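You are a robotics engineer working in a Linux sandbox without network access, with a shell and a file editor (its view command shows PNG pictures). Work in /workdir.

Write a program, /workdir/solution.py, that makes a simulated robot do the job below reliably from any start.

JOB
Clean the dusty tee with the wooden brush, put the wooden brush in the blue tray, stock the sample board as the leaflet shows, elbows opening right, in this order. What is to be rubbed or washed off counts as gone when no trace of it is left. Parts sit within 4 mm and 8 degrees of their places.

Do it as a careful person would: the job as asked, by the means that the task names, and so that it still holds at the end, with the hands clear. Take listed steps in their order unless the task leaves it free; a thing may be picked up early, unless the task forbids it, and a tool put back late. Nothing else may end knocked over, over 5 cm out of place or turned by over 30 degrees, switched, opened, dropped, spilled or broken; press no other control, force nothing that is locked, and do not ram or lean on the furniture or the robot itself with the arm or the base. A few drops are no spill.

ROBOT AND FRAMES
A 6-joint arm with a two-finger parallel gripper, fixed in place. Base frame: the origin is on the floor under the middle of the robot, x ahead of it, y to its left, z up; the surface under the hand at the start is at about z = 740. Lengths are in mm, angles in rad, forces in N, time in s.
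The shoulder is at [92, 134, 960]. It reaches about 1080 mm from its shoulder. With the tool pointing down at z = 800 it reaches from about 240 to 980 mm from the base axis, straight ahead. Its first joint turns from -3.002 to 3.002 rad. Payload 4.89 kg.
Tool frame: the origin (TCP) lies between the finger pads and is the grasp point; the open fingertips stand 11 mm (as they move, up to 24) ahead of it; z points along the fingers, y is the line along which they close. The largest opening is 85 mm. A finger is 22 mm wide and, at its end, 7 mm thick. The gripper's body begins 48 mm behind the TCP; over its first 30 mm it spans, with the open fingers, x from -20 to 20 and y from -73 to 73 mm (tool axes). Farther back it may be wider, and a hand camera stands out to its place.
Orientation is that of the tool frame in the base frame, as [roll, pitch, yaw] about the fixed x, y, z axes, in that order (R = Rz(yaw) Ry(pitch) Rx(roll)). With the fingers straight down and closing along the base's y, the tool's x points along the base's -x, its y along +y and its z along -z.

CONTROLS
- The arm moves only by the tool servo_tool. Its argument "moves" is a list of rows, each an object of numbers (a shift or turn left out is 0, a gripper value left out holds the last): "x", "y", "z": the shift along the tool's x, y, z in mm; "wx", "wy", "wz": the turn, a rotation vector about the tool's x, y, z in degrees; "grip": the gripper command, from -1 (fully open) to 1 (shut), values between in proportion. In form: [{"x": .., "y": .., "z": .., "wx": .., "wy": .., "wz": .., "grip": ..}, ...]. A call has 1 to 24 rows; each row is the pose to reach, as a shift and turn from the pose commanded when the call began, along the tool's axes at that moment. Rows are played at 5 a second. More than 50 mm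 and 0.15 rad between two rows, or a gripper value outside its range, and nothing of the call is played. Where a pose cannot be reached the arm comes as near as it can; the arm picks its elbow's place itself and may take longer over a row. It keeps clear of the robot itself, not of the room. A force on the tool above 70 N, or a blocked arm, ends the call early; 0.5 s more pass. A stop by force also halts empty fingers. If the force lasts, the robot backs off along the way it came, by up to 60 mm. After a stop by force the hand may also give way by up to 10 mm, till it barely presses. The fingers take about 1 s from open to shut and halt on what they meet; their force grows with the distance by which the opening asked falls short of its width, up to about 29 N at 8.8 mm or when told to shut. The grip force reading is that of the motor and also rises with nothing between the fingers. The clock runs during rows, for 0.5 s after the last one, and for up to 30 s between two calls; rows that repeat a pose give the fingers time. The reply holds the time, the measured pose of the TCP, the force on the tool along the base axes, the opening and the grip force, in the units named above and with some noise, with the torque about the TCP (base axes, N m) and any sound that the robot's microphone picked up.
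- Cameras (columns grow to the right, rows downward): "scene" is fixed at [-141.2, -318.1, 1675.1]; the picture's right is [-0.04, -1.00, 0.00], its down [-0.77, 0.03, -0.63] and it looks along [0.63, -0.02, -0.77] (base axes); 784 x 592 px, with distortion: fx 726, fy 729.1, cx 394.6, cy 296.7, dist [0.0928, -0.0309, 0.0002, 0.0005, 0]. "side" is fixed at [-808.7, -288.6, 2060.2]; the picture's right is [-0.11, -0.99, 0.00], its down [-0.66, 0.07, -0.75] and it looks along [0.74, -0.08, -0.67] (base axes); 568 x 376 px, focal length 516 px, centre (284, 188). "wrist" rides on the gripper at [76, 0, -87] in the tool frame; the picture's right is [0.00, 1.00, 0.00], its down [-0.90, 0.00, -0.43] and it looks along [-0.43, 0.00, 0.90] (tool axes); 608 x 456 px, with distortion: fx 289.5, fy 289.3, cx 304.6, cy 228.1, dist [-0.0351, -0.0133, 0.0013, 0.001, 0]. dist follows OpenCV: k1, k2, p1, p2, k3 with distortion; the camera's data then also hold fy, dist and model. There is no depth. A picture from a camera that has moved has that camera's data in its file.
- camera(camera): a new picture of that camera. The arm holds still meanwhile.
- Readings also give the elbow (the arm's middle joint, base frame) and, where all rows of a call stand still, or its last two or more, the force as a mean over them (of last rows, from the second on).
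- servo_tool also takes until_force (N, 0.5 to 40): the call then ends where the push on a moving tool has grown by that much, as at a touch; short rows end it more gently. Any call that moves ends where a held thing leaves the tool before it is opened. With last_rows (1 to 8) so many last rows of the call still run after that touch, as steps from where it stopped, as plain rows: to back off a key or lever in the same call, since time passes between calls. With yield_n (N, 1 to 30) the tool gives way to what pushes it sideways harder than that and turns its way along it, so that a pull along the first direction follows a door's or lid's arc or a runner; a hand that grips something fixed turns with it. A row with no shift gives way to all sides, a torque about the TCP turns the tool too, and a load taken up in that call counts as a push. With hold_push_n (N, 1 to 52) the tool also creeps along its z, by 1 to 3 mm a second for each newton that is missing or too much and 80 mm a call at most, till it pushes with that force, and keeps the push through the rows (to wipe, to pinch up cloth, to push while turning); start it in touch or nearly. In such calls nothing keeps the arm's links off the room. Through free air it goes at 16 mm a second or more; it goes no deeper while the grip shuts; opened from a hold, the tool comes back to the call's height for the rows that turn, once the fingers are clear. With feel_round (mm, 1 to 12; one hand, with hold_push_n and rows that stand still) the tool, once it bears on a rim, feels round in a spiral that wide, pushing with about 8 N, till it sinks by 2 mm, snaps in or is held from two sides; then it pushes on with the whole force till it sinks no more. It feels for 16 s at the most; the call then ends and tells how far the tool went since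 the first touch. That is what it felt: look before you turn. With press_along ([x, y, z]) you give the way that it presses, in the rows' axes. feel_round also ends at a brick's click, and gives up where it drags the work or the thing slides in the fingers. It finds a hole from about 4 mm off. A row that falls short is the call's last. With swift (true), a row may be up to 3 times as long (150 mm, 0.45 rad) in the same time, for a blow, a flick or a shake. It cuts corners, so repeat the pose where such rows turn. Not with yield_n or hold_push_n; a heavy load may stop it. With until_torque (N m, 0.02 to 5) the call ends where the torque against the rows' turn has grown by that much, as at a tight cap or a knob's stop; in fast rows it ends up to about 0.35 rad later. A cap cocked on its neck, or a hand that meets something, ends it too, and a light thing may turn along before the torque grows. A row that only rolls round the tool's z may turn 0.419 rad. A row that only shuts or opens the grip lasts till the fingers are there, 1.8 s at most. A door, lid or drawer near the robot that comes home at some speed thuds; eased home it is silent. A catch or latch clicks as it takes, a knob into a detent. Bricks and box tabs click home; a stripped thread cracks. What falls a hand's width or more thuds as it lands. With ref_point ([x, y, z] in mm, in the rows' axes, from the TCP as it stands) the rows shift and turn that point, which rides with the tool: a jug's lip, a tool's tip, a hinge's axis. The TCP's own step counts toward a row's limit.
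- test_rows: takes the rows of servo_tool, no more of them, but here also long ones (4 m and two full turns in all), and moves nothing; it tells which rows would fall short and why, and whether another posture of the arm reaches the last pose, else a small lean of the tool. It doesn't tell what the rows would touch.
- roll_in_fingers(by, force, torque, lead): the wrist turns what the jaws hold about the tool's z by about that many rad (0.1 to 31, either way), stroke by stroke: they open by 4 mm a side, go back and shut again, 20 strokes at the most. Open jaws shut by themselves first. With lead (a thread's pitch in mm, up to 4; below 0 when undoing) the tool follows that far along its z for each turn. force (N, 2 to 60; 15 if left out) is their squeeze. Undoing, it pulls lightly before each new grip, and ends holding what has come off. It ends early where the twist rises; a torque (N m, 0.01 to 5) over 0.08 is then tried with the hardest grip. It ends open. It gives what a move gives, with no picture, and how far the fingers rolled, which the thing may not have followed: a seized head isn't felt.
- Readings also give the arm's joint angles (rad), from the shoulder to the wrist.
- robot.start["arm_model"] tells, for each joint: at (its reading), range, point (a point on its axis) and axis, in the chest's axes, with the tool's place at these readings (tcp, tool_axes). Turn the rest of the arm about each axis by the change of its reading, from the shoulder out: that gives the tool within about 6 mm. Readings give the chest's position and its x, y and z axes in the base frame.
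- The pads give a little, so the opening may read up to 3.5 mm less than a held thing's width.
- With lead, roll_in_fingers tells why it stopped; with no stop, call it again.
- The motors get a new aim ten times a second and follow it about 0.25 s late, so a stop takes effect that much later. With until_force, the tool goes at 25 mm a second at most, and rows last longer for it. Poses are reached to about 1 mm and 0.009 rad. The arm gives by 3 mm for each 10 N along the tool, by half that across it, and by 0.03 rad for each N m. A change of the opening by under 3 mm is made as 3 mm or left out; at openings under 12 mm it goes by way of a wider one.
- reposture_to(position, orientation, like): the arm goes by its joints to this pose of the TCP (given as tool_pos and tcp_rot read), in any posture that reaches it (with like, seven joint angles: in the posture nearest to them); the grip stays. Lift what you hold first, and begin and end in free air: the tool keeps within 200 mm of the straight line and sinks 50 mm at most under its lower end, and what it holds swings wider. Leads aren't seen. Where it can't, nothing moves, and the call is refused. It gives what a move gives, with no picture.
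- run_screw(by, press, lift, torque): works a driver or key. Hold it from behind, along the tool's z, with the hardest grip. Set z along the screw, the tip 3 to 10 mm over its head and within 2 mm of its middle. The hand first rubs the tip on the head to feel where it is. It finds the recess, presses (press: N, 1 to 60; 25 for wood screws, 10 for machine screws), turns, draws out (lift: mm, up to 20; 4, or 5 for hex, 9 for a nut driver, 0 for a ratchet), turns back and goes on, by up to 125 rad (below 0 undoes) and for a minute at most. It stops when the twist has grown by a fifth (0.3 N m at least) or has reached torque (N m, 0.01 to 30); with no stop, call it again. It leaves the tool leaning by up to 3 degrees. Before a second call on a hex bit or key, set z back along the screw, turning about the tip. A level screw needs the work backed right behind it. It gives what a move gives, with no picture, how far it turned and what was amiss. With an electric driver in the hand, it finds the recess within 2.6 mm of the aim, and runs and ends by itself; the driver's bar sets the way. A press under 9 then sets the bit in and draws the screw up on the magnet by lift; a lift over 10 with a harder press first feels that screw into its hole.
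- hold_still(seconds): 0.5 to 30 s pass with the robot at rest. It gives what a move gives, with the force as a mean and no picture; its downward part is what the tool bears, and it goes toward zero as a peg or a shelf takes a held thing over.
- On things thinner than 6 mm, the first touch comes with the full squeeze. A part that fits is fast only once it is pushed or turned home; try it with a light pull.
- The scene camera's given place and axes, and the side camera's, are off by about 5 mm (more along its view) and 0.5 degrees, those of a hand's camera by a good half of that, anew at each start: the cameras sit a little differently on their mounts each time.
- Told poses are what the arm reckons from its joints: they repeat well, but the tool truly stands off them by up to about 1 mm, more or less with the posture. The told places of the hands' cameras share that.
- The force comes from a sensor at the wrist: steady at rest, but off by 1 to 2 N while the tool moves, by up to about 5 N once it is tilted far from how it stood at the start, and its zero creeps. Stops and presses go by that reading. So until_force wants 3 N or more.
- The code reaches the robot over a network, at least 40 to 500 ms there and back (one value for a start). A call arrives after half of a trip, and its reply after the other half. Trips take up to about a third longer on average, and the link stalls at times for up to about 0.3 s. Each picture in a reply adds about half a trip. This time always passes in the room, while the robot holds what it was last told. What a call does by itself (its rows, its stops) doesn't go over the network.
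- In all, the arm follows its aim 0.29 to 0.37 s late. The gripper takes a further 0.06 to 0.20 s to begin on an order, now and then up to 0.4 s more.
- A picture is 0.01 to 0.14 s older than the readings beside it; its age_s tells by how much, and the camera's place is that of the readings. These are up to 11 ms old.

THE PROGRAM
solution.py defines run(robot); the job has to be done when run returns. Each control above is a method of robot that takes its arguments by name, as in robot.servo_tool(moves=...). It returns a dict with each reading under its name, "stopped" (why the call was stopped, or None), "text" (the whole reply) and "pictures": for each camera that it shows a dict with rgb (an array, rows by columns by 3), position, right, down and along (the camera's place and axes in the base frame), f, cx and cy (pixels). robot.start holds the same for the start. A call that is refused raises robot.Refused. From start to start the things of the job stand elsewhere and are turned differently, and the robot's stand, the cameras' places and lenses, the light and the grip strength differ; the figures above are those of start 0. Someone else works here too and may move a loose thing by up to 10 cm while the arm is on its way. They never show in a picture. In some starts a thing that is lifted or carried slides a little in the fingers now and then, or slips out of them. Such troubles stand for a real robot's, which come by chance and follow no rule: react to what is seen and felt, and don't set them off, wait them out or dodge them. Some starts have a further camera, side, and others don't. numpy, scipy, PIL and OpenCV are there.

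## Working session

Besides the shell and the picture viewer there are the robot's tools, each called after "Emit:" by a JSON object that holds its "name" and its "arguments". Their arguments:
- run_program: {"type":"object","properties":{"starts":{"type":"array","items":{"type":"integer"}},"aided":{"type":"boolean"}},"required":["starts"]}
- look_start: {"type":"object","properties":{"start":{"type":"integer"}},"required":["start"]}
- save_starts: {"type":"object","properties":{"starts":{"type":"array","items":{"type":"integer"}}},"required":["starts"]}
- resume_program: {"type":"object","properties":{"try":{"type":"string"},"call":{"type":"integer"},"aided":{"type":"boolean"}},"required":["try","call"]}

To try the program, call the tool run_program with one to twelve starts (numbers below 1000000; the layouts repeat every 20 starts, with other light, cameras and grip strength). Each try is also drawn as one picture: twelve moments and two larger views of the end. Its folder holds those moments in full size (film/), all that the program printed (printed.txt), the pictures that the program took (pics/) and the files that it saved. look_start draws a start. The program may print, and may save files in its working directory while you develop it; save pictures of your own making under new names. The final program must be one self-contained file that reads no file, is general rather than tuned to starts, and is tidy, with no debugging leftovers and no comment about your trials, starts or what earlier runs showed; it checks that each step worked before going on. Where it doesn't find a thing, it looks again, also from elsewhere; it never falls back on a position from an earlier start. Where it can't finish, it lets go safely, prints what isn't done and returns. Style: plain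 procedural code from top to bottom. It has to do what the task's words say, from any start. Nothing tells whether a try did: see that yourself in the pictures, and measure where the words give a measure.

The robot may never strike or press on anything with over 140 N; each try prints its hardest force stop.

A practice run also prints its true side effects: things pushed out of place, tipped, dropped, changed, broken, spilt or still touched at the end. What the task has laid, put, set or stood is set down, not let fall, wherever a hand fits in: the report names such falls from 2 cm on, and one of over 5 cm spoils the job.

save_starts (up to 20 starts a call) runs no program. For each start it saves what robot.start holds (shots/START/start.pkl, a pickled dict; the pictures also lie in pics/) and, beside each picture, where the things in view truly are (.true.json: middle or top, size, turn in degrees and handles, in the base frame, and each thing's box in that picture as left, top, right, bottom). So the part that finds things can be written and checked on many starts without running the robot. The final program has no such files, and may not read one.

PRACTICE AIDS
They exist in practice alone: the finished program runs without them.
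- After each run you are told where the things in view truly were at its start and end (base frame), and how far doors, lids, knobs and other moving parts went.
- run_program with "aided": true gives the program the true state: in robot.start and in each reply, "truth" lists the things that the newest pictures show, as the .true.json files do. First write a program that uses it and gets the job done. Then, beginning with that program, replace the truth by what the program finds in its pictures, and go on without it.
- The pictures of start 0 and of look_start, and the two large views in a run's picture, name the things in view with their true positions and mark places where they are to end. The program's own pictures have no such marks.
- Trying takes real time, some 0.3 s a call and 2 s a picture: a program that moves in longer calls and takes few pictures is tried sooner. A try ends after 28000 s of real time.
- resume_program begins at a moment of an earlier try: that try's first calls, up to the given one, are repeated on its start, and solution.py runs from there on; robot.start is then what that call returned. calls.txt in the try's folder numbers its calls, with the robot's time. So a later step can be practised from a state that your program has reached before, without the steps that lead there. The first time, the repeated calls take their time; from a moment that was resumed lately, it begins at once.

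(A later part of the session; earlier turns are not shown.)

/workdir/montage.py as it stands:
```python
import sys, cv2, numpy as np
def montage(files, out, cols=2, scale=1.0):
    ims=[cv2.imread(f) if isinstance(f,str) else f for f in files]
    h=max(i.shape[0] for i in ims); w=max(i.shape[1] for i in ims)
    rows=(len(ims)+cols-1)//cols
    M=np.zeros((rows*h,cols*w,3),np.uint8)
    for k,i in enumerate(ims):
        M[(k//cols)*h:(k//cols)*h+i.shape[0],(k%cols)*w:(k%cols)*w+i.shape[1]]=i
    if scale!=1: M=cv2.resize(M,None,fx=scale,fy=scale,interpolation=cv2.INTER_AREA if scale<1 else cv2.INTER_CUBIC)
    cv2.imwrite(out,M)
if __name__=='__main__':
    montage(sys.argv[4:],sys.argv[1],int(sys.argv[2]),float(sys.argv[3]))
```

```bash
cd /workdir && cat src/c_vision.py src/d_clear.py
```

```text
# ---------------------------------------------------------------- pictures

def take_in(picture, on_hand):
    lens = np.array([[picture["f"], 0, picture["cx"]], [0, picture.get("fy", picture["f"]), picture["cy"]], [0, 0, 1]])
    rgb = cv2.undistort(picture["rgb"].astype(np.float32), lens, np.array(picture.get("dist", [0.0] * 5)))
    view = {"lens": lens, "rgb": cv2.GaussianBlur(rgb, (0, 0), 0.7), "on hand": on_hand, "masks": {},
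            "frame": pose(picture["position"], picture["along"], np.array(picture["right"]))}
    view["clear"] = np.zeros(rgb.shape[:2], np.uint8)
    view["clear"][3:-3, 3:-3] = 1
    for box in hand_boxes(hand["width"])[:9] if on_hand else []:
        grown = box + 2 * np.sign(box - box.mean(0))
        paint(view["clear"], project(view, apply(hand["pose"], grown)), 0)
    return view


def camera_of(view):
    return view["frame"] @ hand["camera error"] if view["on hand"] else view["frame"]


def project(view, points):
    camera = camera_of(view)
    rays = (points - camera[:3, 3]) @ camera[:3, :3] @ view["lens"].T
    return rays[..., :2] / np.maximum(rays[..., 2:], 5)


def sample(image, pixels, order=1):
    return map_coordinates(image, [pixels[..., 1], pixels[..., 0]], order=order)


def paint(canvas, pixels, value):
    cv2.fillConvexPoly(canvas, cv2.convexHull(np.round(pixels * 8).astype(np.int32)), value, shift=3)


def mask(view, colour):
    if colour.startswith("not "):
        return 1 - mask(view, colour[4:])
    if colour not in view["masks"]:
        rgb = view["rgb"] / hand["white"] + 5
        red, blue = np.log(rgb[..., 0] / rgb[..., 1]), np.log(rgb[..., 2] / rgb[..., 1])
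        found = {"green": np.maximum(red, blue) < -0.15, "blue": blue - red > 0.6,
                 "plain": (red - blue < 0.17) & (red + blue > -0.2) & (blue < 0.3),
                 "yellow": (blue < -0.2) & (red > -0.06) & (red < -0.36 * blue)}[colour]
        view["masks"][colour] = cv2.morphologyEx(found.astype(np.uint8), cv2.MORPH_OPEN, np.ones((3, 3)))
    return view["masks"][colour]


def distance_map(view, colour):
    """How far each pixel lies outside the patches of a colour; inside them it is negative."""
    inside = mask(view, colour)
    away = [cv2.distanceTransform(m, cv2.DIST_L2, cv2.DIST_MASK_PRECISE) for m in (1 - inside, inside)]
    return cv2.GaussianBlur(np.clip(away[0] - away[1] + inside - 0.5, -40, 40), (0, 0), 0.8)


def silhouette(pieces, frame, view):
    canvas = np.zeros_like(view["clear"])
    for piece in pieces:
        paint(canvas, project(view, apply(frame, piece)), 1)
    return canvas


def usable(view, name, colour):
    """The pixels that neither the hand nor a like-coloured other thing takes up."""
    taken = np.zeros_like(view["clear"])
    for other, frame in world.items():
        for shade, pieces in SHAPES[other].items():
            if other != name and (shade == colour or colour == "plain" and shade in (None, "not green")):
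                taken |= silhouette(pieces, frame, view)
    return view["clear"] & (1 - cv2.dilate(taken, np.ones((5, 5))))


def outline(pieces, frame, view, allowed):
    """The points of some pieces that lie on their joint outline in a view, within the allowed pixels."""
    points = []
    for piece in pieces:
        order = cv2.convexHull(project(view, apply(frame, piece)).astype(np.float32), returnPoints=False).ravel()
        corners = piece[np.r_[order, order[0]]]
        way = np.r_[0, np.cumsum(norm(np.diff(corners, axis=0), axis=1))]
        points.append(np.stack([np.interp(np.arange(1, way[-1], 2.5), way, c) for c in corners.T], -1))
    points = np.vstack(points)
    rim = allowed & (1 - cv2.erode(silhouette(pieces, frame, view), np.ones((3, 3))))
    return points[sample(rim, project(view, apply(frame, points)), 0) > 0]


def fit(name, frame, views, stiffness=(0.02,) * 6, calibrate=False):
    """Fits a thing's outline to the views, and with calibrate the hand camera's place too.

    The stiffness holds back the shifts along x, y, z and the turns about them. Returns the pose,
    the share of the outline that matches and how much outline was in view.
    """
    layers = [(view, pieces, usable(view, name, colour), distance_map(view, colour), index)
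              for index, (colour, pieces) in enumerate(SHAPES[name].items()) if colour for view in views]
    stiffness = np.r_[stiffness, [3.0] * 3, [3.0] * 6 * calibrate]
    state, error = np.zeros(len(stiffness)), hand["camera error"]

    def placed(state):
        if calibrate:
            hand["camera error"] = error @ motion(state[9:12], state[12:] / 400)
        return shifted(motion(state[:3], state[3:6] / 50) @ shifted(frame, -frame[:3, 3]), frame[:3, 3])

    def misfit(state):
        now = placed(state)
        return np.concatenate([sample(distance, project(view, apply(now, points))) - state[6 + index]
                               for (view, _, _, distance, index), points in zip(layers, marks)])

    for scale in (6, 6, 5, 4, 3, 2, 2, 1.5, 1, 1, 0.7, 0.7):
        marks = [outline(pieces, placed(state), view, allowed) for view, pieces, allowed, *_ in layers]
        errors = misfit(state)
        slopes = np.stack([misfit(state + 0.1 * step) - errors for step in np.eye(len(state))], 1) * 10
        weighted = slopes / (1 + (errors / scale) ** 2)[:, None]
        hold = stiffness * scale ** 2
        hold[6:9] *= scale ** 3
        state -= np.linalg.solve(weighted.T @ slopes + np.diag(hold), weighted.T @ errors + hold * state)
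    errors = misfit(state)
    return placed(state), (np.abs(errors) < 1.5).sum() / max(len(errors), 1), len(errors)


def search(name, views, centre, half, cell):
    """Slides and turns a thing's footprint over a level square. Returns the poses that match best."""
    steps = np.arange(-half, half, cell)
    height = RESTING[name][2, 3] + {"tray": 10, "brush": 16}.get(name, 0)
    grid = np.stack(np.meshgrid(steps + centre[0], steps + centre[1], [height]), -1)[:, :, 0]
    layers = []
    for colour, pieces in SHAPES[name].items():
        if colour:
            votes, count = np.zeros((2, *grid.shape[:2]))
            for view in views:
                pixels = project(view, grid).astype(np.float32)
                weight = cv2.remap(usable(view, name, colour), pixels, None, cv2.INTER_NEAREST)
                weight = weight * unit(view["frame"][:3, 3] - grid)[..., 2] ** 6
                votes += weight * cv2.remap(2 * mask(view, colour).astype(np.float32) - 1, pixels, None, cv2.INTER_LINEAR)
                count += weight
            low = [piece for piece in pieces if piece[:, 2].max() < 60]
            layers.append(((votes / np.maximum(count, 0.04)).astype(np.float32), low))
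    size = max(norm(piece, axis=1).max() for _, pieces in layers for piece in pieces)
    middle = int(size / cell) + 5
    turns = [spun(RESTING[name], yaw) for yaw in np.arange(0, 360, min(12, 180 * cell / size))]
    best, best_turn = np.full(grid.shape[:2], -1.0), np.zeros(grid.shape[:2], int)
    for index, turned in enumerate(turns):
        scores = 0
        for votes, pieces in layers:
            inside = np.zeros((2 * middle + 1,) * 2, np.uint8)
            for piece in pieces:
                paint(inside, apply(turned, piece)[:, :2] / cell + middle, 1)
            around = cv2.dilate(inside, np.ones((7, 7))) - inside
            weights = inside / inside.sum() - around / around.sum()
            scores = scores + cv2.filter2D(votes, -1, weights, borderType=cv2.BORDER_CONSTANT)
        best_turn[scores > best], best = index, np.maximum(best, scores)
    found = []
    for _ in range(4):
        peak = np.unravel_index(best.argmax(), best.shape)
        found.append(shifted(turns[best_turn[peak]], grid[peak] * [1, 1, 0] + UP * 16 * (name == "brush")))
        best[norm(grid - grid[peak], axis=-1) < 35] = -2
    return found


# ---------------------------------------------------------------- keeping clear

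@lru_cache(None)
def hand_points(width):
    points = []
    for index, box in enumerate(hand_boxes(width)):
        low, high = box.min(0), box.max(0)
        counts = np.ceil((high - low) / (8 if index < 4 else 16)).astype(int) + 1
        grid = block(*map(np.linspace, low, high, counts))
        points.append(grid[((grid == low) | (grid == high)).any(1)])
    return np.vstack(points)


def peg_foot(name):
    return apply(world["board"], np.r_[PARTS[name][3], 0][None])[0]


def floor_gap(points):
    """How far points stay from the table and the board."""
    local = apply(inv(world["board"]), points)
    off_board = np.maximum((np.abs(local[:, :2]) - BOARD_HALF).max(1), local[:, 2])
    return min(points[:, 2].min() - TABLE, off_board.min())


def gap(points, skip=None, covered=None):
    """How far points stay from the pegs and the things, but for the load, one more thing and a covered peg."""
    gaps, skip = [], ("board", skip, hand["load"] and hand["load"]["name"])
    for name, (_, radius, _, _) in PARTS.items():
        foot = peg_foot(name)
        if covered is None or norm((covered - foot)[:2]) > 5:
            beside = norm((points - foot)[:, :2], axis=1) - 0.8 * radius
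            gaps.append(np.maximum(beside, points[:, 2] - foot[2] - PEG_HEIGHT).min())
    for name, frame in world.items():
        if name not in skip and norm(points[0] - frame[:3, 3]) < (600 if name == "leaflet" else 330):
            local = apply(inv(frame), points)[:, None]
            gaps.append(np.maximum(SOLIDS[name][:, 0] - local, local - SOLIDS[name][:, 1]).max(-1).min())
    return min(gaps)


def clearance(tool, width, skip=None, covered=None):
    """How far the hand and wrist stay from things; minus infinity if the pose is not to be had."""
    points = apply(tool, hand_points(round(width)))
    if not reachable(tool) or floor_gap(points) < 1:
        return -np.inf
    centre, across, fifth = wrist_axes(tool[:3, 3], tool[:3, 2])
    joints = centre + np.array([0 * fifth, fifth * hand["knee"], fifth * hand["knee"] - across * hand["offset"]])
    return min(gap(points, skip, covered), min(gap(joints, skip), floor_gap(joints)) - 70)


def travel(goal):
    """Goes up, over and down to a pose, on the lowest way that is free for the hand and its load."""
    start, load = hand["pose"], hand["load"]

    def free(tool):
        room = clearance(tool, hand["width"])
        if load:
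            points = apply(tool @ inv(load["grasp"]), np.vstack(sum(SHAPES[load["name"]].values(), [])))
            room = min(room, gap(points), floor_gap(points))
        return room

    def passes(poses, room):
        return all(free(tool) >= room for tool in poses)

    for height in (860, 900, 950, 1010, 1080):
        for pull in (0, 80):
            up, down = [shifted(end, UP * max(0, height - end[2, 3]) - outward(end[:3, 3]) * pull) for end in (start, goal)]
            rise, over, sink = straight(start, up), swing(up, down), straight(down, goal)
            if passes(over, 20) and passes(rise, min(15, free(start)) - 4) and passes(sink, min(15, free(goal)) - 4):
                if not play(rise + over + sink):
                    raise Trouble("the arm was stopped on its way")
                return
    raise Trouble("no free way for the arm")
```

```bash
cd /workdir && cat src/e_find.py
```

```text
# ---------------------------------------------------------------- finding things

FREE = (0.02,) * 6
LEVEL = (0.02, 0.02, 1e6, 1e6, 1e6, 0.02)
PIVOT = (1e6, 1e6, 1e6, 1e6, 1e6, 0.02)
LOOSE = ("tray", "brush", "large tee", "large elbow", "dusty tee", "small elbow", "coupler")


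def snapshot():
    return take_in(hand["robot"].camera(camera="wrist")["pictures"]["wrist"], True)


def look(target, offset, side=None):
    """Takes a picture of a point from about this far off, with the camera on that side of the hand."""
    if hand["width"] < OPEN - 3:
        jaws(OPEN)
    out = outward(target)
    for nearer in range(0, 400, 20):
        for higher in (0, 40, 80):
            eye = target + offset - out * nearer + UP * higher
            tool = pose(eye, target - eye, -out if side is None else side) @ motion(0 * UP, Y * np.radians(10))
            tool = shifted(tool, -tool[:3, :3] @ hand["eye"])
            if clearance(tool, OPEN) > 25:
                travel(tool)
                return snapshot()
    raise Trouble("no place to look from")


def look_closely(name):
    centre = world[name][:3, 3]
    out = outward(centre)
    height = 190 if name in PARTS else 270
    return [look(centre, UP * height + offset) for offset in (np.cross(UP, out) * 85, -out * 90, np.cross(out, UP) * 85)]


def look_around(spread=1.0):
    """Pictures of the table on both sides of the board and in front of it."""
    places = np.array([[-330, -20, 0], [-330, -190, 0], [-100, -200, 0], [120, -200, 0], [330, -170, 0], [330, -20, 0]])
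    return [look(place, UP * 380) for place in apply(world["board"], places * spread)]


def upright(frame, axis):
    """The frame tipped so that this axis of it points straight up or down."""
    now = frame[:3, :3] @ axis
    turn = np.cross(now, UP * np.sign(now[2]))
    tipped = motion(0 * UP, unit(turn + 1e-12) * np.arcsin(min(norm(turn), 1))) @ frame
    tipped[:3, 3] = frame[:3, 3]
    return tipped


def peg_under(name, frame):
    """The foot of the peg that a part stands on, or None."""
    kind, _, arm, _ = PARTS[name]
    for foot in map(peg_foot, PARTS):
        off = frame[:3, 3] - foot - UP * arm
        if norm(off[:2]) < 4.5 and abs(off[2]) < 3.2 and min(angle(frame[:3, :3] @ leg, -UP) for leg in LEGS[kind]) < 12:
            return foot
    return None


def settle(name, frame, views):
    """Fits a thing once more, exactly on the level or the peg that it seems to rest on."""
    if name in PARTS and peg_under(name, frame) is not None:
        standing = upright(frame, np.eye(3)[np.abs(frame[2, :3]).argmax()])
        standing[:3, 3] = peg_under(name, frame) + UP * PARTS[name][2]
        return fit(name, standing, views, PIVOT)[0]
    lying = upright(frame, RESTING[name][2, :3])
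    for support in (0, BOARD_THICKNESS, BOARD_THICKNESS + PEG_HEIGHT) if name in PARTS else (BOARD_THICKNESS + PEG_HEIGHT,):
        lying[2, 3] = RESTING[name][2, 3] + support
        distance, tilt = apart(lying, frame)
        if distance < 4 and tilt < (12 if name in PARTS else 7):
            return fit(name, lying, views, LEVEL)[0]
    return frame


def recognise(name, guesses, views):
    """Notes the thing at the first guess from which its outline can be fitted."""
    for guess in guesses:
        frame, share, count = fit(name, guess, views, LEVEL if name in ("tray", "leaflet") else FREE)
        if share > (0.7 if name in PARTS else 0.6) and count > 100 and TABLE - 5 < frame[2, 3] < TABLE + 90:
            world[name] = settle(name, frame, views)
            return True
    return False


def confirm(name, views):
    spins = (0, 30, -30, 60, -60, 90, -90, 135, -135, 180) if name in PARTS else (0,)
    return name in world and recognise(name, [spun(world[name], spin) for spin in spins], views)


def take_stock(views):
    """Brings all loose things up to date, and forgets those that the views do not show."""
    missing = [name for name in LOOSE if not confirm(name, views)]
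    for name in missing:
        world.pop(name, None)
    for name in missing:
        recognise(name, search(name, views, world["board"][:3, 3], 700, 5 if name == "tray" else 3), views)


def has_gone(name, views):
    frame, share, count = fit(name, world[name], views, LEVEL)
    return count > 100 and (share < 0.4 or apart(frame, world[name])[0] > 12)


def locate(name):
    """Measures a thing from close by. If it or a neighbour is not where it was, the table is searched again."""
    for attempt, spread in enumerate((1.0, 0.6, 1.35, None)):
        views = look_closely(name) if name in world else []
        if confirm(name, views):
            near = [other for other in LOOSE if other in world and 0 < apart(world[other], world[name])[0] < 160]
            if attempt or not any(has_gone(other, views) for other in near):
                return
        if spread:
            take_stock(views + look_around(spread))
    raise Trouble(f"the {name} is not to be found")


def find_board(views):
    """Finds the board in the given views, or else in pictures from a sweep of the arm."""
    for sweep in range(3):
        for guess in search("board", views, 400 * X, 1000, 6)[:2]:
            world["board"] = guess
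            views = [look(guess[:3, 3], UP * 400)]
            for better in search("board", views, guess[:3, 3], 300, 4)[:2]:
                world["board"], share, count = fit("board", better, views, LEVEL)
                if share > 0.6 and count > 400:
                    return
        views = [look(level(bearing) * (550 + 150 * sweep) + UP * TABLE, UP * 450) for bearing in range(-90, 91, 30)]
    raise Trouble("the board is not to be found")


def balance_colours(views):
    """Takes the board's labels and pegs for white."""
    colours = np.vstack([view["rgb"][silhouette(SHAPES["board"]["not green"], world["board"], view) & view["clear"] > 0]
                         for view in views])
    colours = colours[(colours.max(1) > 110) & (colours.max(1) < 245)]
    hand["white"] = np.median(colours / colours[:, 1:2], 0)
    for view in views:
        view["masks"].clear()


def find_leaflet(views):
    board = world["board"]
    for spread in (0.6, 1.35, None):
        guesses = search("leaflet", views, board[:3, 3] + board[:3, 1] * 170, 260, 3)
        if recognise("leaflet", [guess if guess[:3, 1] @ board[:3, 1] > 0 else spun(guess, 180) for guess in guesses], views):
            return
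        if spread:
            views = views + look_around(spread)
    raise Trouble("the leaflet is not to be found")


def survey(start):
    """Finds everything, and measures how the hand camera really sits."""
    find_board([take_in(picture, name == "wrist") for name, picture in start["pictures"].items()])
    views = look_around()
    world["board"] = fit("board", world["board"], views, LEVEL)[0]
    balance_colours(views)
    find_leaflet(views)
    right, back, _, centre = world["board"][:3].T
    for offset, side in ((-back * 30, -back), (right * 110 - back * 40, right), (-right * 110 - back * 40, -right),
                         (-back * 130, -back)):
        views.append(look(centre, UP * 230 + offset, side))
    world["board"] = fit("board", world["board"], views, LEVEL, calibrate=True)[0]
    balance_colours(views)
    take_stock(views)
    hand["table"] = np.array([frame[:3, 3] for frame in world.values()])
```

```bash
cd /workdir && cat src/f_handle.py
```

```text
# ---------------------------------------------------------------- picking up and putting down

SLACK = 13.0    # how much wider than a thing the jaws open
RUN_UP = 55.0   # how far behind a grasp the hand sets out
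LIFT = 35.0     # how far a thing goes straight up and down
ANY_HEADING = range(0, 360, 15)


def both_ways(cost, tip, along, side, width):
    """A grasp with the fingertips at a point, once with the camera on either side."""
    return [(cost, pose(tip - along * fingertip(width), along, way * side), width) for way in (1, -1)]


@lru_cache(None)
def grasps(name):
    """The ways to hold a thing: a cost, the tool's pose in the thing's frame and the width between the pads."""
    found = []
    if name == "brush":
        for cost, x, width in ((0, -12, 14), (3, -30, 17), (4, -50, 19), (5, 37, 40)):
            for pitch, roll, depth in block((0, -20, 20, -35, 35), (0, -15, 15, -30, 30) if x < 0 else [0], (4, 7)):
                turn = Rotation.from_euler("yx", [pitch, roll], degrees=True)
                tip = X * x + turn.apply(-UP) * (depth - 6 * abs(np.sin(np.radians(pitch))))
                found += both_ways(cost + abs(roll) / 10 + (7 - depth) / 2, tip, turn.apply(-UP), turn.apply(X), width)
        return found
    kind, radius, _, _ = PARTS[name]
    for leg in LEGS[kind]:  # across a leg, leaning along it and clear of the leg next to it
        for normal in (Y, -Y):
            for lean in np.radians((-45, -35, -20, 0, 20, 30, 35, 40, 45)):
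                sin, cos = np.sin(lean), np.cos(lean)
                depth = 2 if lean > 0.5 else min(8, radius - 2.5 - 11 * abs(sin))
                out = (radius + 13 + depth * sin) / cos if lean > 0 else radius + 2 + 11 * cos
                tip = leg * (4 * sin if kind == "coupler" else out) - normal * depth
                found += both_ways(1, tip, leg * sin - normal * cos, leg * cos + normal * sin, 2 * radius)
    middle = (X - UP) * 0.3 * radius * (kind == "elbow")
    for turn in np.radians(np.arange(0, 360, 22.5)):  # on the flat sides
        along = X * np.sin(turn) - UP * np.cos(turn)
        found += both_ways(0, middle + along * 10, along, np.cross(Y, along), 2 * radius)
    return found


def awkwardness(name, tool, width, frame):
    """The cost of what lies close by, where the hand takes or leaves a thing at this frame."""
    room = np.inf
    for place, opening in ((tool, width), (tool, width + SLACK), (backed(tool, 25), width + SLACK),
                           (backed(tool, RUN_UP), OPEN), (shifted(tool, UP * LIFT), width)):
        room = min(room, clearance(place, opening, name, frame[:3, 3]))
        if room < -2:
            return np.inf
    return max(0, 7 - room) ** 2 / 2


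def tilt_cost(tool):
    return (angle(tool[:3, 2], -UP) / 25) ** 2


def plan_put(name, grasp, width, goals, limit=np.inf):
    """The best of the goals for a thing in this grasp: the cost, the goal and the tool's pose."""
    options, best = [], None
    for goal, tool in zip(goals, goals @ grasp):
        if reachable(tool):
            rise = max(0, 1.5 - floor_gap(apply(tool, hand_points(round(width)))))
            if rise < 8:
                options.append((tilt_cost(tool) + rise / 2 + abs(roll_of(tool)) / 3, goal, shifted(tool, UP * rise)))
    for cost, goal, tool in sorted(options, key=lambda option: option[0]):
        if cost < limit:
            cost += awkwardness(name, tool, width, goal)
            if cost < limit:
                limit, best = cost, (cost, goal, tool)
    return best


def plan(name, frame, goals, failed=(), limit=45):
    """The best grasp and its width for bringing a thing from a frame to one of the goals, or None."""
    options, best = [], None
    for cost, grasp, width in grasps(name):
        tool = frame @ grasp
        if reachable(tool):
            cost += 8 * sum(norm(apart(tool, other)) < 15 for other in failed)
            options.append((cost + tilt_cost(tool) + abs(roll_of(tool)) / 3, grasp, width))
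    for cost, grasp, width in sorted(options, key=lambda option: option[0]):
        if cost < limit:
            cost += awkwardness(name, frame @ grasp, width, frame)
            put = cost < limit and plan_put(name, grasp, width, goals, limit - cost)
            if put:
                limit, best = cost + put[0], (grasp, width)
    return best


def pick(name, grasp, width):
    tool = world[name] @ grasp
    travel(backed(tool, RUN_UP))
    frame, share, _ = fit(name, world[name], [snapshot()], LEVEL)
    if share < 0.4 or max(apart(frame, world[name])) > 8:
        raise Trouble(f"the {name} has moved")
    jaws(width + SLACK)
    if feel(tool, 3, 5) > 3.5:
        raise Trouble(f"the fingers met something beside the {name}")
    if not width - 5 < jaws(0) < width + 4:
        raise Trouble(f"the {name} is not properly in the jaws")
    hand["load"] = {"name": name, "grasp": inv(world[name]) @ hand["pose"], "width": hand["width"]}


def release():
    name, grasp, width = hand["load"].values()
    world[name], hand["load"] = hand["pose"] @ inv(grasp), None
    jaws(width + SLACK + 2)
    move(backed(hand["pose"], RUN_UP), step=15)


def slide_on(tool):
    """Lowers a part over a peg, and feels for the peg if the socket's rim lands on it."""
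    move(shifted(tool, UP * (PEG_HEIGHT + 4)))
    left = feel(tool, 1.5, 5)
    if left > 6:
        down = (-UP @ hand["pose"][:3, :3]).tolist()
        note(hand["robot"].servo_tool(moves=[{}] * 3, hold_push_n=8, feel_round=6, press_along=down))
        left = hand["pose"][2, 3] - tool[2, 3]
    if left > 6:
        raise Trouble("the part does not go on its peg")


def turn_on_peg(tool):
    """Turns the held part about the peg that it stands on, and presses it home."""
    inside = inv(hand["load"]["grasp"])[:3, 3]
    pivot = apply(hand["pose"], inside[None])[0]
    if not play([shifted(step, pivot - apply(step, inside[None])[0]) for step in swing(hand["pose"], tool)], until_force=15):
        raise Trouble("the part does not turn on its peg")
    feel(shifted(hand["pose"], -UP * 5), 1, 3)


def put(goals):
    """Brings the held thing to the handiest of some goals and lets go of it."""
    name, grasp, width = hand["load"].values()
    best = plan_put(name, grasp, width, goals)
    if not best:
        raise Trouble(f"no way to put the {name} down")
    _, goal, tool = best
    now = hand["pose"] @ inv(grasp)
    on_peg = name in PARTS and peg_under(name, goal) is not None
    if on_peg and apart(now, goal)[0] < 4 and max(tilt_cost(tool), tilt_cost(hand["pose"])) < 0.05:
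        turn_on_peg(tool)
    else:
        lift()
        travel(shifted(tool, UP * LIFT))
        world[name] = goal
        if on_peg:
            slide_on(tool)
        elif feel(shifted(tool, -UP * 2), 2, 3) > 12:
            raise Trouble(f"something is in the way of the {name}")
    release()


def lift():
    height = max(0, min(LIFT, TABLE + 140 - hand["pose"][2, 3]))
    move(shifted(hand["pose"], UP * height), step=12)


def free_spots(name):
    """Poses for laying a thing down where the table is known to be and has the most room."""
    corners = cv2.convexHull(hand["table"][:, :2].astype(np.float32))
    low, high = corners.min(0)[0], corners.max(0)[0]
    spots = [spot for spot in block(np.arange(low[0], high[0], 15), np.arange(low[1], high[1], 15), [TABLE + 10])
             if cv2.pointPolygonTest(corners, tuple(spot[:2]), False) >= 0 and norm(spot[:2]) < 830]
    beside_board = lambda spot: (np.abs(apply(inv(world["board"]), spot[None])[0, :2]) - BOARD_HALF).max()
    spot = max(spots, key=lambda spot: min(gap(spot[None], name), beside_board(spot))) * [1, 1, 0]
    flips = [np.eye(4)] + [motion(0 * UP, UP * np.pi)] * (name in PARTS)
    return np.array([shifted(spun(RESTING[name], yaw), spot) @ flip for yaw in range(0, 360, 30) for flip in flips])


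def let_go():
    """After trouble: lays down what is held, opens the jaws and backs away."""
    load = hand["load"]
    if load and hand["width"] > 4:
        load["width"] = hand["width"]
        try:
            return put(free_spots(load["name"]))
        except Trouble:
            if hand["load"]:
                load["width"] = 0
                feel(shifted(hand["pose"], UP * (TABLE - hand["pose"][2, 3])), 3, 4)
    hand["load"] = None
    jaws(hand["width"] + SLACK + 2)
    if hand["pose"][2, 3] < TABLE + 130:
        play(straight(hand["pose"], backed(hand["pose"], RUN_UP), 15))


def among(name, goals, distance, degrees):
    return any(off < distance and turn < degrees for off, turn in (apart(world[name], goal) for goal in goals))


def bring(name, goals, arrived, halfway=()):
    """Moves a thing until it has arrived. goals() gives the poses that will do.

    If none can be had with one grasp, the thing goes by a halfway pose or by a free spot on the table.
    """
    failed, trouble = [], None
    for _ in range(12):
        locate(name)
        if arrived():
            return
        frame, targets = world[name], goals()
        way = plan(name, frame, targets, failed, 25)
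        if not way and len(halfway) and not among(name, halfway, 4, 12):
            targets = halfway
            way = plan(name, frame, targets, failed)
        if not way:
            targets = goals()
            way = plan(name, frame, targets, failed, 70)
        if not way:
            onward = halfway if len(halfway) else targets
            targets = np.array([spot for spot in free_spots(name) if plan(name, spot, onward, limit=25)]).reshape(-1, 4, 4)
            way = plan(name, frame, targets, failed, 120)
        if not way:
            raise Trouble(f"no way to take hold of the {name}")
        try:
            pick(name, *way)
            put(targets)
        except Trouble as error:
            trouble = error
            failed.append(frame @ way[0])
            let_go()
    raise Trouble(f"the {name} does not get to its place ({trouble})")


def standing(name, peg, leg, headings):
    """A part's poses on a peg with this leg down, in each of its two like ways, at these headings from the board's."""
    kind, _, arm, _ = PARTS[name]
    frame = pose(peg_foot(peg) + UP * arm, UP, world["board"][:3, 0]) @ inv(pose(0 * UP, -leg, X if leg[2] else -UP))
    return np.array([spun(frame, turn) @ twin for turn in headings for twin in (np.eye(4), TWINS[kind])]).reshape(-1, 4, 4)


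def stand(name, peg, leg, headings, tolerance):
    goals = standing(name, peg, leg, headings)
    bring(name, lambda: goals, lambda: among(name, goals, 1, tolerance), standing(name, peg, leg, ANY_HEADING))
```

```bash
cd /workdir && cat src/g_clean.py src/h_run.py; cat dev.py plantest.py
```

```text
# ---------------------------------------------------------------- brushing

TEE, HOLDER = "dusty tee", "small elbow"    # the tee is brushed on the peg of the part that is stocked last
BRUSH_TIP = 99.0
FERRULE_WIDTH = 40.0
FERRULE_GRASP = pose(X * 24.6 + UP * 8.3, X - UP, X + UP)


def parking_places():
    """Poses of the brush across two free pegs from which it can be taken by the ferrule."""
    places = []
    feet = [peg_foot(name) for name in PARTS if name != HOLDER]
    for head in feet:
        for tail in feet:
            if 80 < norm(head - tail) < 120:
                place = pose(head - unit(head - tail) * 37 + UP * (PEG_HEIGHT + 6), UP, head - tail)
                points = apply(place, np.vstack(sum(SHAPES["brush"].values(), [])))
                aloof = norm((points - peg_foot(HOLDER))[:, :2], axis=1).min()
                cost = awkwardness("brush", place @ FERRULE_GRASP, FERRULE_WIDTH, place) + max(0, 130 - aloof) / 10
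                if cost < 30 and gap(points + UP * 8, "brush") > 4:
                    places.append((cost + abs(roll_of(place @ FERRULE_GRASP)), place))
    return np.array([place for _, place in sorted(places, key=lambda entry: entry[0])[:2]]).reshape(-1, 4, 4)


def parked():
    frame = world["brush"]
    return (abs(frame[2, 3] - TABLE - BOARD_THICKNESS - PEG_HEIGHT - 6) < 1 and angle(frame[:3, 2] * frame[2, 2], UP) < 1
            and awkwardness("brush", upward(frame) @ FERRULE_GRASP, FERRULE_WIDTH, frame) < 30
            and norm((frame[:3, 3] - peg_foot(HOLDER))[:2]) > 90)


def upward(frame):
    """The brush is alike on both faces: its frame with z on the upper one."""
    return pose(frame[:3, 3], frame[:3, 2] * frame[2, 2], frame[:3, 0])


def in_socket(tee, leg, depth, drop, aside):
    """The brush leaning 30 degrees down into a socket, its tip so deep in, so far below the axis and so far aside."""
    axis = tee[:3, :3] @ leg
    along = -axis * 0.866 - UP * 0.5
    tip = tee[:3, 3] + axis * (PARTS[TEE][2] - depth) - UP * drop + np.cross(UP, axis) * aside
    return pose(tip - along * BRUSH_TIP, UP * 0.866 - axis * 0.5, along)


def on_side(tee, side, face, height, off, aside):
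    """The brush hanging down one flat side of the tee, its tip so high above and so far off the middle."""
    away = tee[:3, 1] * side
    along = -UP * 0.966 - away * 0.259
    tip = tee[:3, 3] + UP * height + away * off + tee[:3, 0] * aside
    return pose(tip - along * BRUSH_TIP, face * (UP * 0.259 - away * 0.966), along)


def brushing_room(poses):
    tools = [frame @ FERRULE_GRASP for frame in poses]
    return min(min(clearance(tool, FERRULE_WIDTH, "brush", None), 30) - 40 * (abs(roll_of(tool)) > 2.6) for tool in tools)


def socket_room(tee, leg):
    return brushing_room([in_socket(tee, leg, depth, drop, 0) for depth, drop in ((-30, -40), (26, 15))])


def side_room(tee, side, face):
    return brushing_room([on_side(tee, side, face, height, off, 0) for height, off in ((30, 35), (-25, 5), (0, 5))])


def brush_socket(leg, aside):
    """Eases the bristles into a socket, bears them on its wall and works them to and fro."""
    tool = lambda depth, drop: in_socket(world[TEE], leg, depth, drop, aside) @ hand["load"]["grasp"]
    travel(tool(-30, -40))
    snapshot()
    move(tool(-8, 1), step=15)
    entered = feel(tool(12, 1), 1.6, 3) < 4
    strokes = 0
    if entered:
        move(tool(10, 15), step=4)
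        deepest = 24 - feel(tool(26, 15), 1.6, 3)
        while strokes < 14 and deepest > 17:
            if play([tool(depth, 15) for depth in (deepest - 16, deepest) * 2], until_force=6):
                strokes += 2
            else:
                deepest -= 1.5
        snapshot()
        move(tool(8, 1), step=15)
    move(tool(-14, 1), tool(-30, -40), step=15)
    return strokes >= 14


def brush_side(side):
    """Strokes one flat side of the tee up and down."""
    face = max((1, -1), key=lambda face: side_room(world[TEE], side, face) + face)
    tool = lambda height, off, aside=0: on_side(world[TEE], side, face, height, off, aside) @ hand["load"]["grasp"]
    travel(tool(30, 35))
    snapshot()
    move(tool(-25, 30), step=15)
    move(tool(-25, 5.5), step=5)
    for aside in (0, 7, -7, 0, 0):
        if not play([tool(height, 5.5, aside) for height in (-12.5, 0, -12.5, -25) * 6]):
            raise Trouble("the brush caught on the tee")
    snapshot()
    move(tool(-25, 30), tool(30, 35), step=15)


def brush_tee(legs, sides):
    """Takes the brush, brushes these sides and sockets and lays it back."""
    bring("brush", parking_places, parked)
    world["brush"] = upward(world["brush"])
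    place = world["brush"]
    pick("brush", FERRULE_GRASP, FERRULE_WIDTH)
    snapshot()
    lift()
    for side in sides:
        brush_side(side)
    for leg in legs:
        good = 0
        for aside in (4.5, -4.5, 3, -3, 5.5):
            good += good < 2 and brush_socket(leg, aside)
    put(place[None])


def clean_tee():
    bring("brush", parking_places, parked)
    for down, legs, sides in ((X, [-UP], []), (-UP, [X, -X], [1, -1])):
        def room(turn):
            tee = standing(TEE, HOLDER, down, [turn])[0]
            return min([socket_room(tee, leg) for leg in legs]
                       + [max(side_room(tee, side, face) for face in (1, -1)) for side in sides])
        rooms = {turn: min(room(turn + off) for off in (-8, 8)) for turn in ANY_HEADING}
        stand(TEE, HOLDER, down, [turn for turn in rooms if rooms[turn] >= min(15, max(rooms.values()))], 8)
        brush_tee(legs, sides)


# ---------------------------------------------------------------- the job

def tray_places():
    return np.array([spun(world["tray"] @ pose([along, 0, 12]), turn) for along in (0, -12, 12) for turn in (0, 180)])


def in_tray():
    points = apply(inv(world["tray"]) @ world["brush"], np.vstack(sum(SHAPES["brush"].values(), [])))
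    return (np.abs(points[:, :2]).max(0) < [130, 50]).all() and world["brush"][2, 3] < TABLE + 15


def stow_brush():
    locate("tray")
    bring("brush", tray_places, in_tray)


def stock(name):
    if name == "coupler":
        stand(name, name, -UP, ANY_HEADING, 12)
    else:
        stand(name, name, -UP, [0], 3)


def run(robot):
    hand.update({"robot": robot, "load": None, "white": np.ones(3), "camera error": np.eye(4)})
    note(robot.start)
    measure_arm(robot.start)
    hand["eye"] = apply(inv(hand["pose"]), np.array([robot.start["pictures"]["wrist"]["position"]]))[0]
    survey(robot.start)
    clean_tee()
    stow_brush()
    for name in PARTS:
        stock(name)
import glob, json, time, sys
import numpy as np, cv2
from geo import load, start
from montage import montage
src=''.join(open(f).read() for f in sorted(glob.glob('/workdir/src/*.py')))
exec(compile(src,'built','exec'))
open('/workdir/v/built.py','w').write(src)
def folder(s): return glob.glob(f'/workdir/runs/0[34][90]_start{s}')[0]
MOUNTS={}
def views_of(s,idx):
    fs=sorted(glob.glob(folder(s)+'/pics/*wrist.png'))[1:]
    if s not in MOUNTS:
        st=start(s); note(st); p=st['pictures']['wrist']; MOUNTS[s]=np.linalg.inv(hand['pose'])@pose(p['position'],p['along'],np.array(p['right']))
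    out=[]
    for i in idx:
        if i>=len(fs): continue
        p=load(fs[i]); hand['pose']=pose(p['position'],p['along'],np.array(p['right']))@np.linalg.inv(MOUNTS[s]); hand['width']=85.
        out.append(take_in(p,True))
    return out
def truth_of(s): return json.load(open(folder(s)+'/seen.json'))
hand.update({'camera error':np.eye(4),'white':np.ones(3)})
def draw(views,things=None,out='v/a.png',cols=4,scale=.8):
    ims=[]
    for v in views:
        im=np.clip(v['rgb'][:,:,::-1],0,255).astype(np.uint8).copy()
        for n,F in (things or world).items():
            for c,p in SHAPES[n].items():
                for q in project(v,apply(F,outline(p,F,v,np.ones_like(v['clear'])))): cv2.circle(im,(int(round(q[0])),int(round(q[1]))),0,(0,0,255),-1)
        ims.append(im)
    if out: montage(ims,out,cols,scale)
    return ims
def start_views(s):
    st=start(s); note(st); return [take_in(p,k=='wrist') for k,p in st['pictures'].items()]
def true_part(name,T):
    t=T[{'large tee':'large sample tee','large elbow':'large sample elbow','dusty tee':'dusty tee','coupler':'small sample coupler','small elbow':'small sample elbow'}[name]]
    return np.array(t['centre']),t['yaw']
def bbox_centre(name,F):
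    P=np.vstack([q for p in SHAPES[name].values() for q in p]); return apply(F,(P.min(0)+P.max(0))[None]/2)[0]
from dev import *
import pickle
W=pickle.load(open('v/worlds.pkl','rb'))
# kinematic stand-in for the robot: checks that every planning step finds a way
def fake_play(poses,**k): hand['pose']=poses[-1]; hand['rows']=hand.get('rows',0)+len(poses); return True
def fake_jaws(w):
    hand['width']=hand.get('want',27) if w==0 else min(w,85); return hand['width']
play=fake_play
import dev; g=dev.__dict__
g['play']=fake_play; g['jaws']=fake_jaws; g['snapshot']=lambda:None; g['fit']=lambda n,f,*a:(f,1,999)
def loc(name):
    look_closely(name)
    if name in PARTS:
        for foot in map(peg_foot,PARTS):
            if norm((world[name][:3,3]-foot)[:2])<4: world[name][:3,3]=foot+UP*PARTS[name][2]; return
    if name=='brush' and world[name][2,3]>774: world[name][2,3]=778
g['locate']=loc
op=pick
def npick(name,grasp,width):
    hand['want']=width; t=world[name]@grasp; LOG.append(f"{name[:7]}:{angle(t[:3,2],-UP):.0f}a{awkwardness(name,t,width,world[name]):.0f}"); op(name,grasp,width)
g['pick']=npick
orl=release
def nrel():
    l=hand['load']; LOG[-1]+=f">{angle(hand['pose'][:3,2],-UP):.0f}a{awkwardness(l['name'],shifted(hand['pose'],UP*2),l['width'],hand['pose']@inv(l['grasp'])):.0f}"+('' if world[l['name']][2,3]>770 or l['name']=='brush' else 'STAGE'); orl()
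g['release']=nrel
for s in map(int,sys.argv[1:]) if sys.argv[1:] else range(20):
    st=start(s); hand.update(load=None,rows=0); note(st); measure_arm(st); hand['eye']=np.array([76.,0,-87]); LOG=[]; t=time.time()
    world.clear(); world.update(W[s][0]); hand['table']=np.array([f[:3,3] for f in world.values()])
    try:
        clean_tee(); stow_brush()
        for n in PARTS: stock(n)
    except Trouble as e: LOG.append('TROUBLE '+str(e))
    print(s,' '.join(LOG),hand['rows'],f'{time.time()-t:.0f}s')
```

```bash
cd /workdir && cat t1.py && (python plantest.py 3 4 5 6 7 8 9 10 > v/p1.txt 2>&1 & python plantest.py 11 12 13 14 15 16 17 18 19 > v/p2.txt 2>&1; wait; cat v/p1.txt v/p2.txt)
```

```text
from dev import *
import pickle
out={}
for s in map(int,sys.argv[1:]) if sys.argv[1:] else range(20):
    world.clear(); hand.update({'camera error':np.eye(4),'white':np.ones(3),'load':None}); T=truth_of(s); t=time.time()
    F=search('board',start_views(s),400*X,1000,6)[0]
    vs=views_of(s,range(10)); G=search('board',vs[2:4],F[:3,3],300,4)[0]
    world['board']=fit('board',G,vs[:6],LEVEL)[0]; balance_colours(vs[:6]); find_leaflet(vs[:6])
    world['board']=fit('board',world['board'],vs,LEVEL,True)[0]; balance_colours(vs); take_stock(vs)
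    G=world['leaflet']; tl=T['sample board leaflet']; d=(np.array(tl['centre'])-G[:3,3])@pose(0*UP,UP,G[:3,0])[:3,:3]; line=f"{s} leaf {d[:2].round()} {(heading(G[:3,0])-tl['yaw']+180)%360-180:.0f}|"
    line+=f"tray {norm(world['tray'][:2,3]-T['blue tray']['centre'][:2]):.1f}|"
    tb=T['wooden brush']; G=world.get('brush',np.eye(4)); line+=f"brush {norm(G[:3,3]-tb['centre']):.0f} {angle(G[:3,2],UP):.0f}/{tb['tilt']}|"
    for name in PARTS:
        G=world.get(name,np.eye(4)); line+=f" {norm(bbox_centre(name,G)-true_part(name,T)[0]):.1f}{'' if abs(G[2,1])>.9999 else '*'}"
    print(line,round(time.time()-t)); out[s]=(dict(world),hand['camera error'],hand['white'])
pickle.dump(out,open('v/worlds.pkl','wb'))
3 brush:10a0>0a0 dusty t:35a0>55a0 brush:45a0>45a0 dusty t:45a0>45a0 brush:45a0>45a0 brush:0a0>0a0 large t:45a0>45a0 large e:27a0>55a4 large e:0a0>0a0 dusty t:0a0>0a0 coupler:45a0>45a0 small e:35a0>55a0 2293 8s
4 brush:10a0>0a0 dusty t:45a0>45a0 brush:45a0>45a0 dusty t:45a0>45a0 brush:45a0>45a0 brush:0a0>0a0 large t:45a0>45a0 large e:40a0>50a0 large e:0a0>0a0 dusty t:0a0>0a0 coupler:35a0>55a0 small e:35a0>55a0 2338 7s
5 brush:8a22>30a0 dusty t:45a0>45a0 brush:45a0>45a0 dusty t:45a0>45a0 brush:45a0>45a0 brush:0a0>0a0 large t:40a0>50a0 large e:35a0>55a0 large e:0a0>0a0 dusty t:0a0>0a0 coupler:35a0>55a0 small e:35a0>55a0 2357 9s
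6 brush:5a0>15a0 dusty t:45a0>45a0 brush:45a0>45a0 dusty t:45a0>45a0 brush:45a0>45a0 brush:0a0>0a0 large t:45a0>45a2 large e:45a0>45a8 large e:0a0>0a0 dusty t:0a0>0a0 coupler:45a0>45a0 small e:35a0>55a0 2337 7s
7 brush:26a0>20a0 dusty t:45a0>45a0 brush:45a0>45a0 dusty t:45a0>45a0 brush:45a0>45a0 brush:0a0>0a0 large t:0a0>0a0STAGE large t:45a0>45a0 large e:40a0>50a0 large e:0a0>0a0 dusty t:0a0>0a0 coupler:40a0>50a0 small e:35a0>55a0 2449 23s
8 brush:6a0>0a0 dusty t:45a0>45a0 brush:45a0>45a0 dusty t:45a0>45a0 brush:45a0>45a0 brush:0a0>0a0 large t:30a0>60a0 large t:0a0>0a0 large e:30a0>60a0 large e:0a0>0a0 dusty t:0a0>0a0 coupler:40a0>50a0 small e:35a0>55a0 2518 7s
9 brush:8a0>0a0 dusty t:45a0>45a0 brush:45a0>45a0 dusty t:45a0>45a0 brush:45a0>45a0 brush:0a0>0a0 large t:40a0>50a0 large e:45a0>45a8 large e:0a0>0a0 dusty t:0a0>0a0 coupler:45a0>45a0 small e:35a0>55a0 2427 6s
10 brush:12a0>0a0 dusty t:45a0>45a0 brush:45a0>45a0 dusty t:45a0>45a0 brush:45a0>45a0 brush:0a0>0a0 large t:30a0>60a0 large t:0a0>0a0 large e:45a0>45a0 large e:0a0>0a0 dusty t:0a0>0a0 coupler:45a0>45a0 small e:35a0>55a0 2451 7s
11 brush:12a0>0a0 dusty t:45a0>45a0 brush:45a0>45a0 dusty t:45a0>45a0 brush:45a0>45a0 brush:0a0>0a0 large t:20a0>20a0STAGE large t:40a0>50a0 large e:45a0>45a22 large e:0a0>0a0 dusty t:0a0>0a0 coupler:40a0>50a0 small e:35a0>55a0 2445 25s
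12 brush:1a0>0a0 dusty t:45a0>45a0 brush:45a0>45a0 dusty t:45a0>45a0 brush:45a0>45a0 brush:0a0>0a0 large t:40a0>50a0 large e:45a0>45a2 large e:0a0>0a0 dusty t:0a0>0a0 coupler:40a0>50a0 small e:35a0>55a0 2395 7s
13 brush:11a5>30a0 dusty t:45a0>45a0 brush:45a0>45a0 dusty t:45a0>45a0 brush:45a0>45a0 brush:0a0>0a0 large t:45a0>45a2 large e:45a0>45a8 large e:0a0>0a0 dusty t:0a0>0a0 coupler:40a0>50a0 small e:35a0>55a0 2473 8s
14 brush:29a4>30a0 dusty t:45a0>45a0 brush:45a0>45a0 dusty t:45a0>45a0 brush:45a0>45a0 brush:0a0>0a0 large t:45a0>45a0 large e:30a0>60a0 large e:0a0>0a0 dusty t:0a0>0a0 coupler:35a0>55a0 small e:30a0>60a0 small e:0a0>0a0 2572 9s
15 brush:2a0>0a0 dusty t:20a0>70a0 brush:45a0>45a0 dusty t:45a0>45a0 brush:45a0>45a0 brush:0a0>0a0 large t:30a0>60a0 large t:0a0>0a0 large e:30a0>60a0 large e:0a0>0a0 dusty t:0a0>0a0 coupler:45a0>45a0 small e:35a0>55a0 2520 8s
16 brush:3a0>0a0 dusty t:45a0>45a0 brush:45a0>45a0 dusty t:45a0>45a0 brush:45a0>45a0 brush:0a0>0a0 large t:40a0>50a0 large e:35a0>55a4 large e:0a0>0a0 dusty t:0a0>0a0 coupler:35a0>55a0 small e:30a0>60a0 small e:0a0>0a0 2545 7s
17 brush:6a0>0a0 dusty t:45a0>45a0 brush:45a0>45a0 dusty t:45a0>45a0 brush:45a0>45a0 brush:0a0>0a0 large t:0a0>0a0STAGE large t:40a0>50a0 large e:35a0>55a4 large e:0a0>0a0 dusty t:0a0>0a0 coupler:45a0>45a0 small e:30a0>60a0 small e:0a0>0a0 2515 22s
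18 brush:2a0>0a0 dusty t:45a0>45a0 brush:45a0>45a0 dusty t:45a0>45a0 brush:45a0>45a0 brush:0a0>0a0 large t:0a0>0a0STAGE large t:40a0>50a0 large e:40a0>50a0 large e:0a0>0a0 dusty t:0a0>0a0 coupler:40a0>50a0 small e:35a0>55a0 2469 22s
19 brush:7a0>0a0 dusty t:35a0>55a0 brush:45a0>45a0 dusty t:45a0>45a0 brush:45a0>45a0 brush:0a0>0a0 large t:0a0>0a0STAGE large t:40a0>50a0 large e:30a0>60a0 large e:0a0>0a0 dusty t:0a0>0a0 coupler:35a0>55a0 small e:35a0>55a0 2427 22s
```

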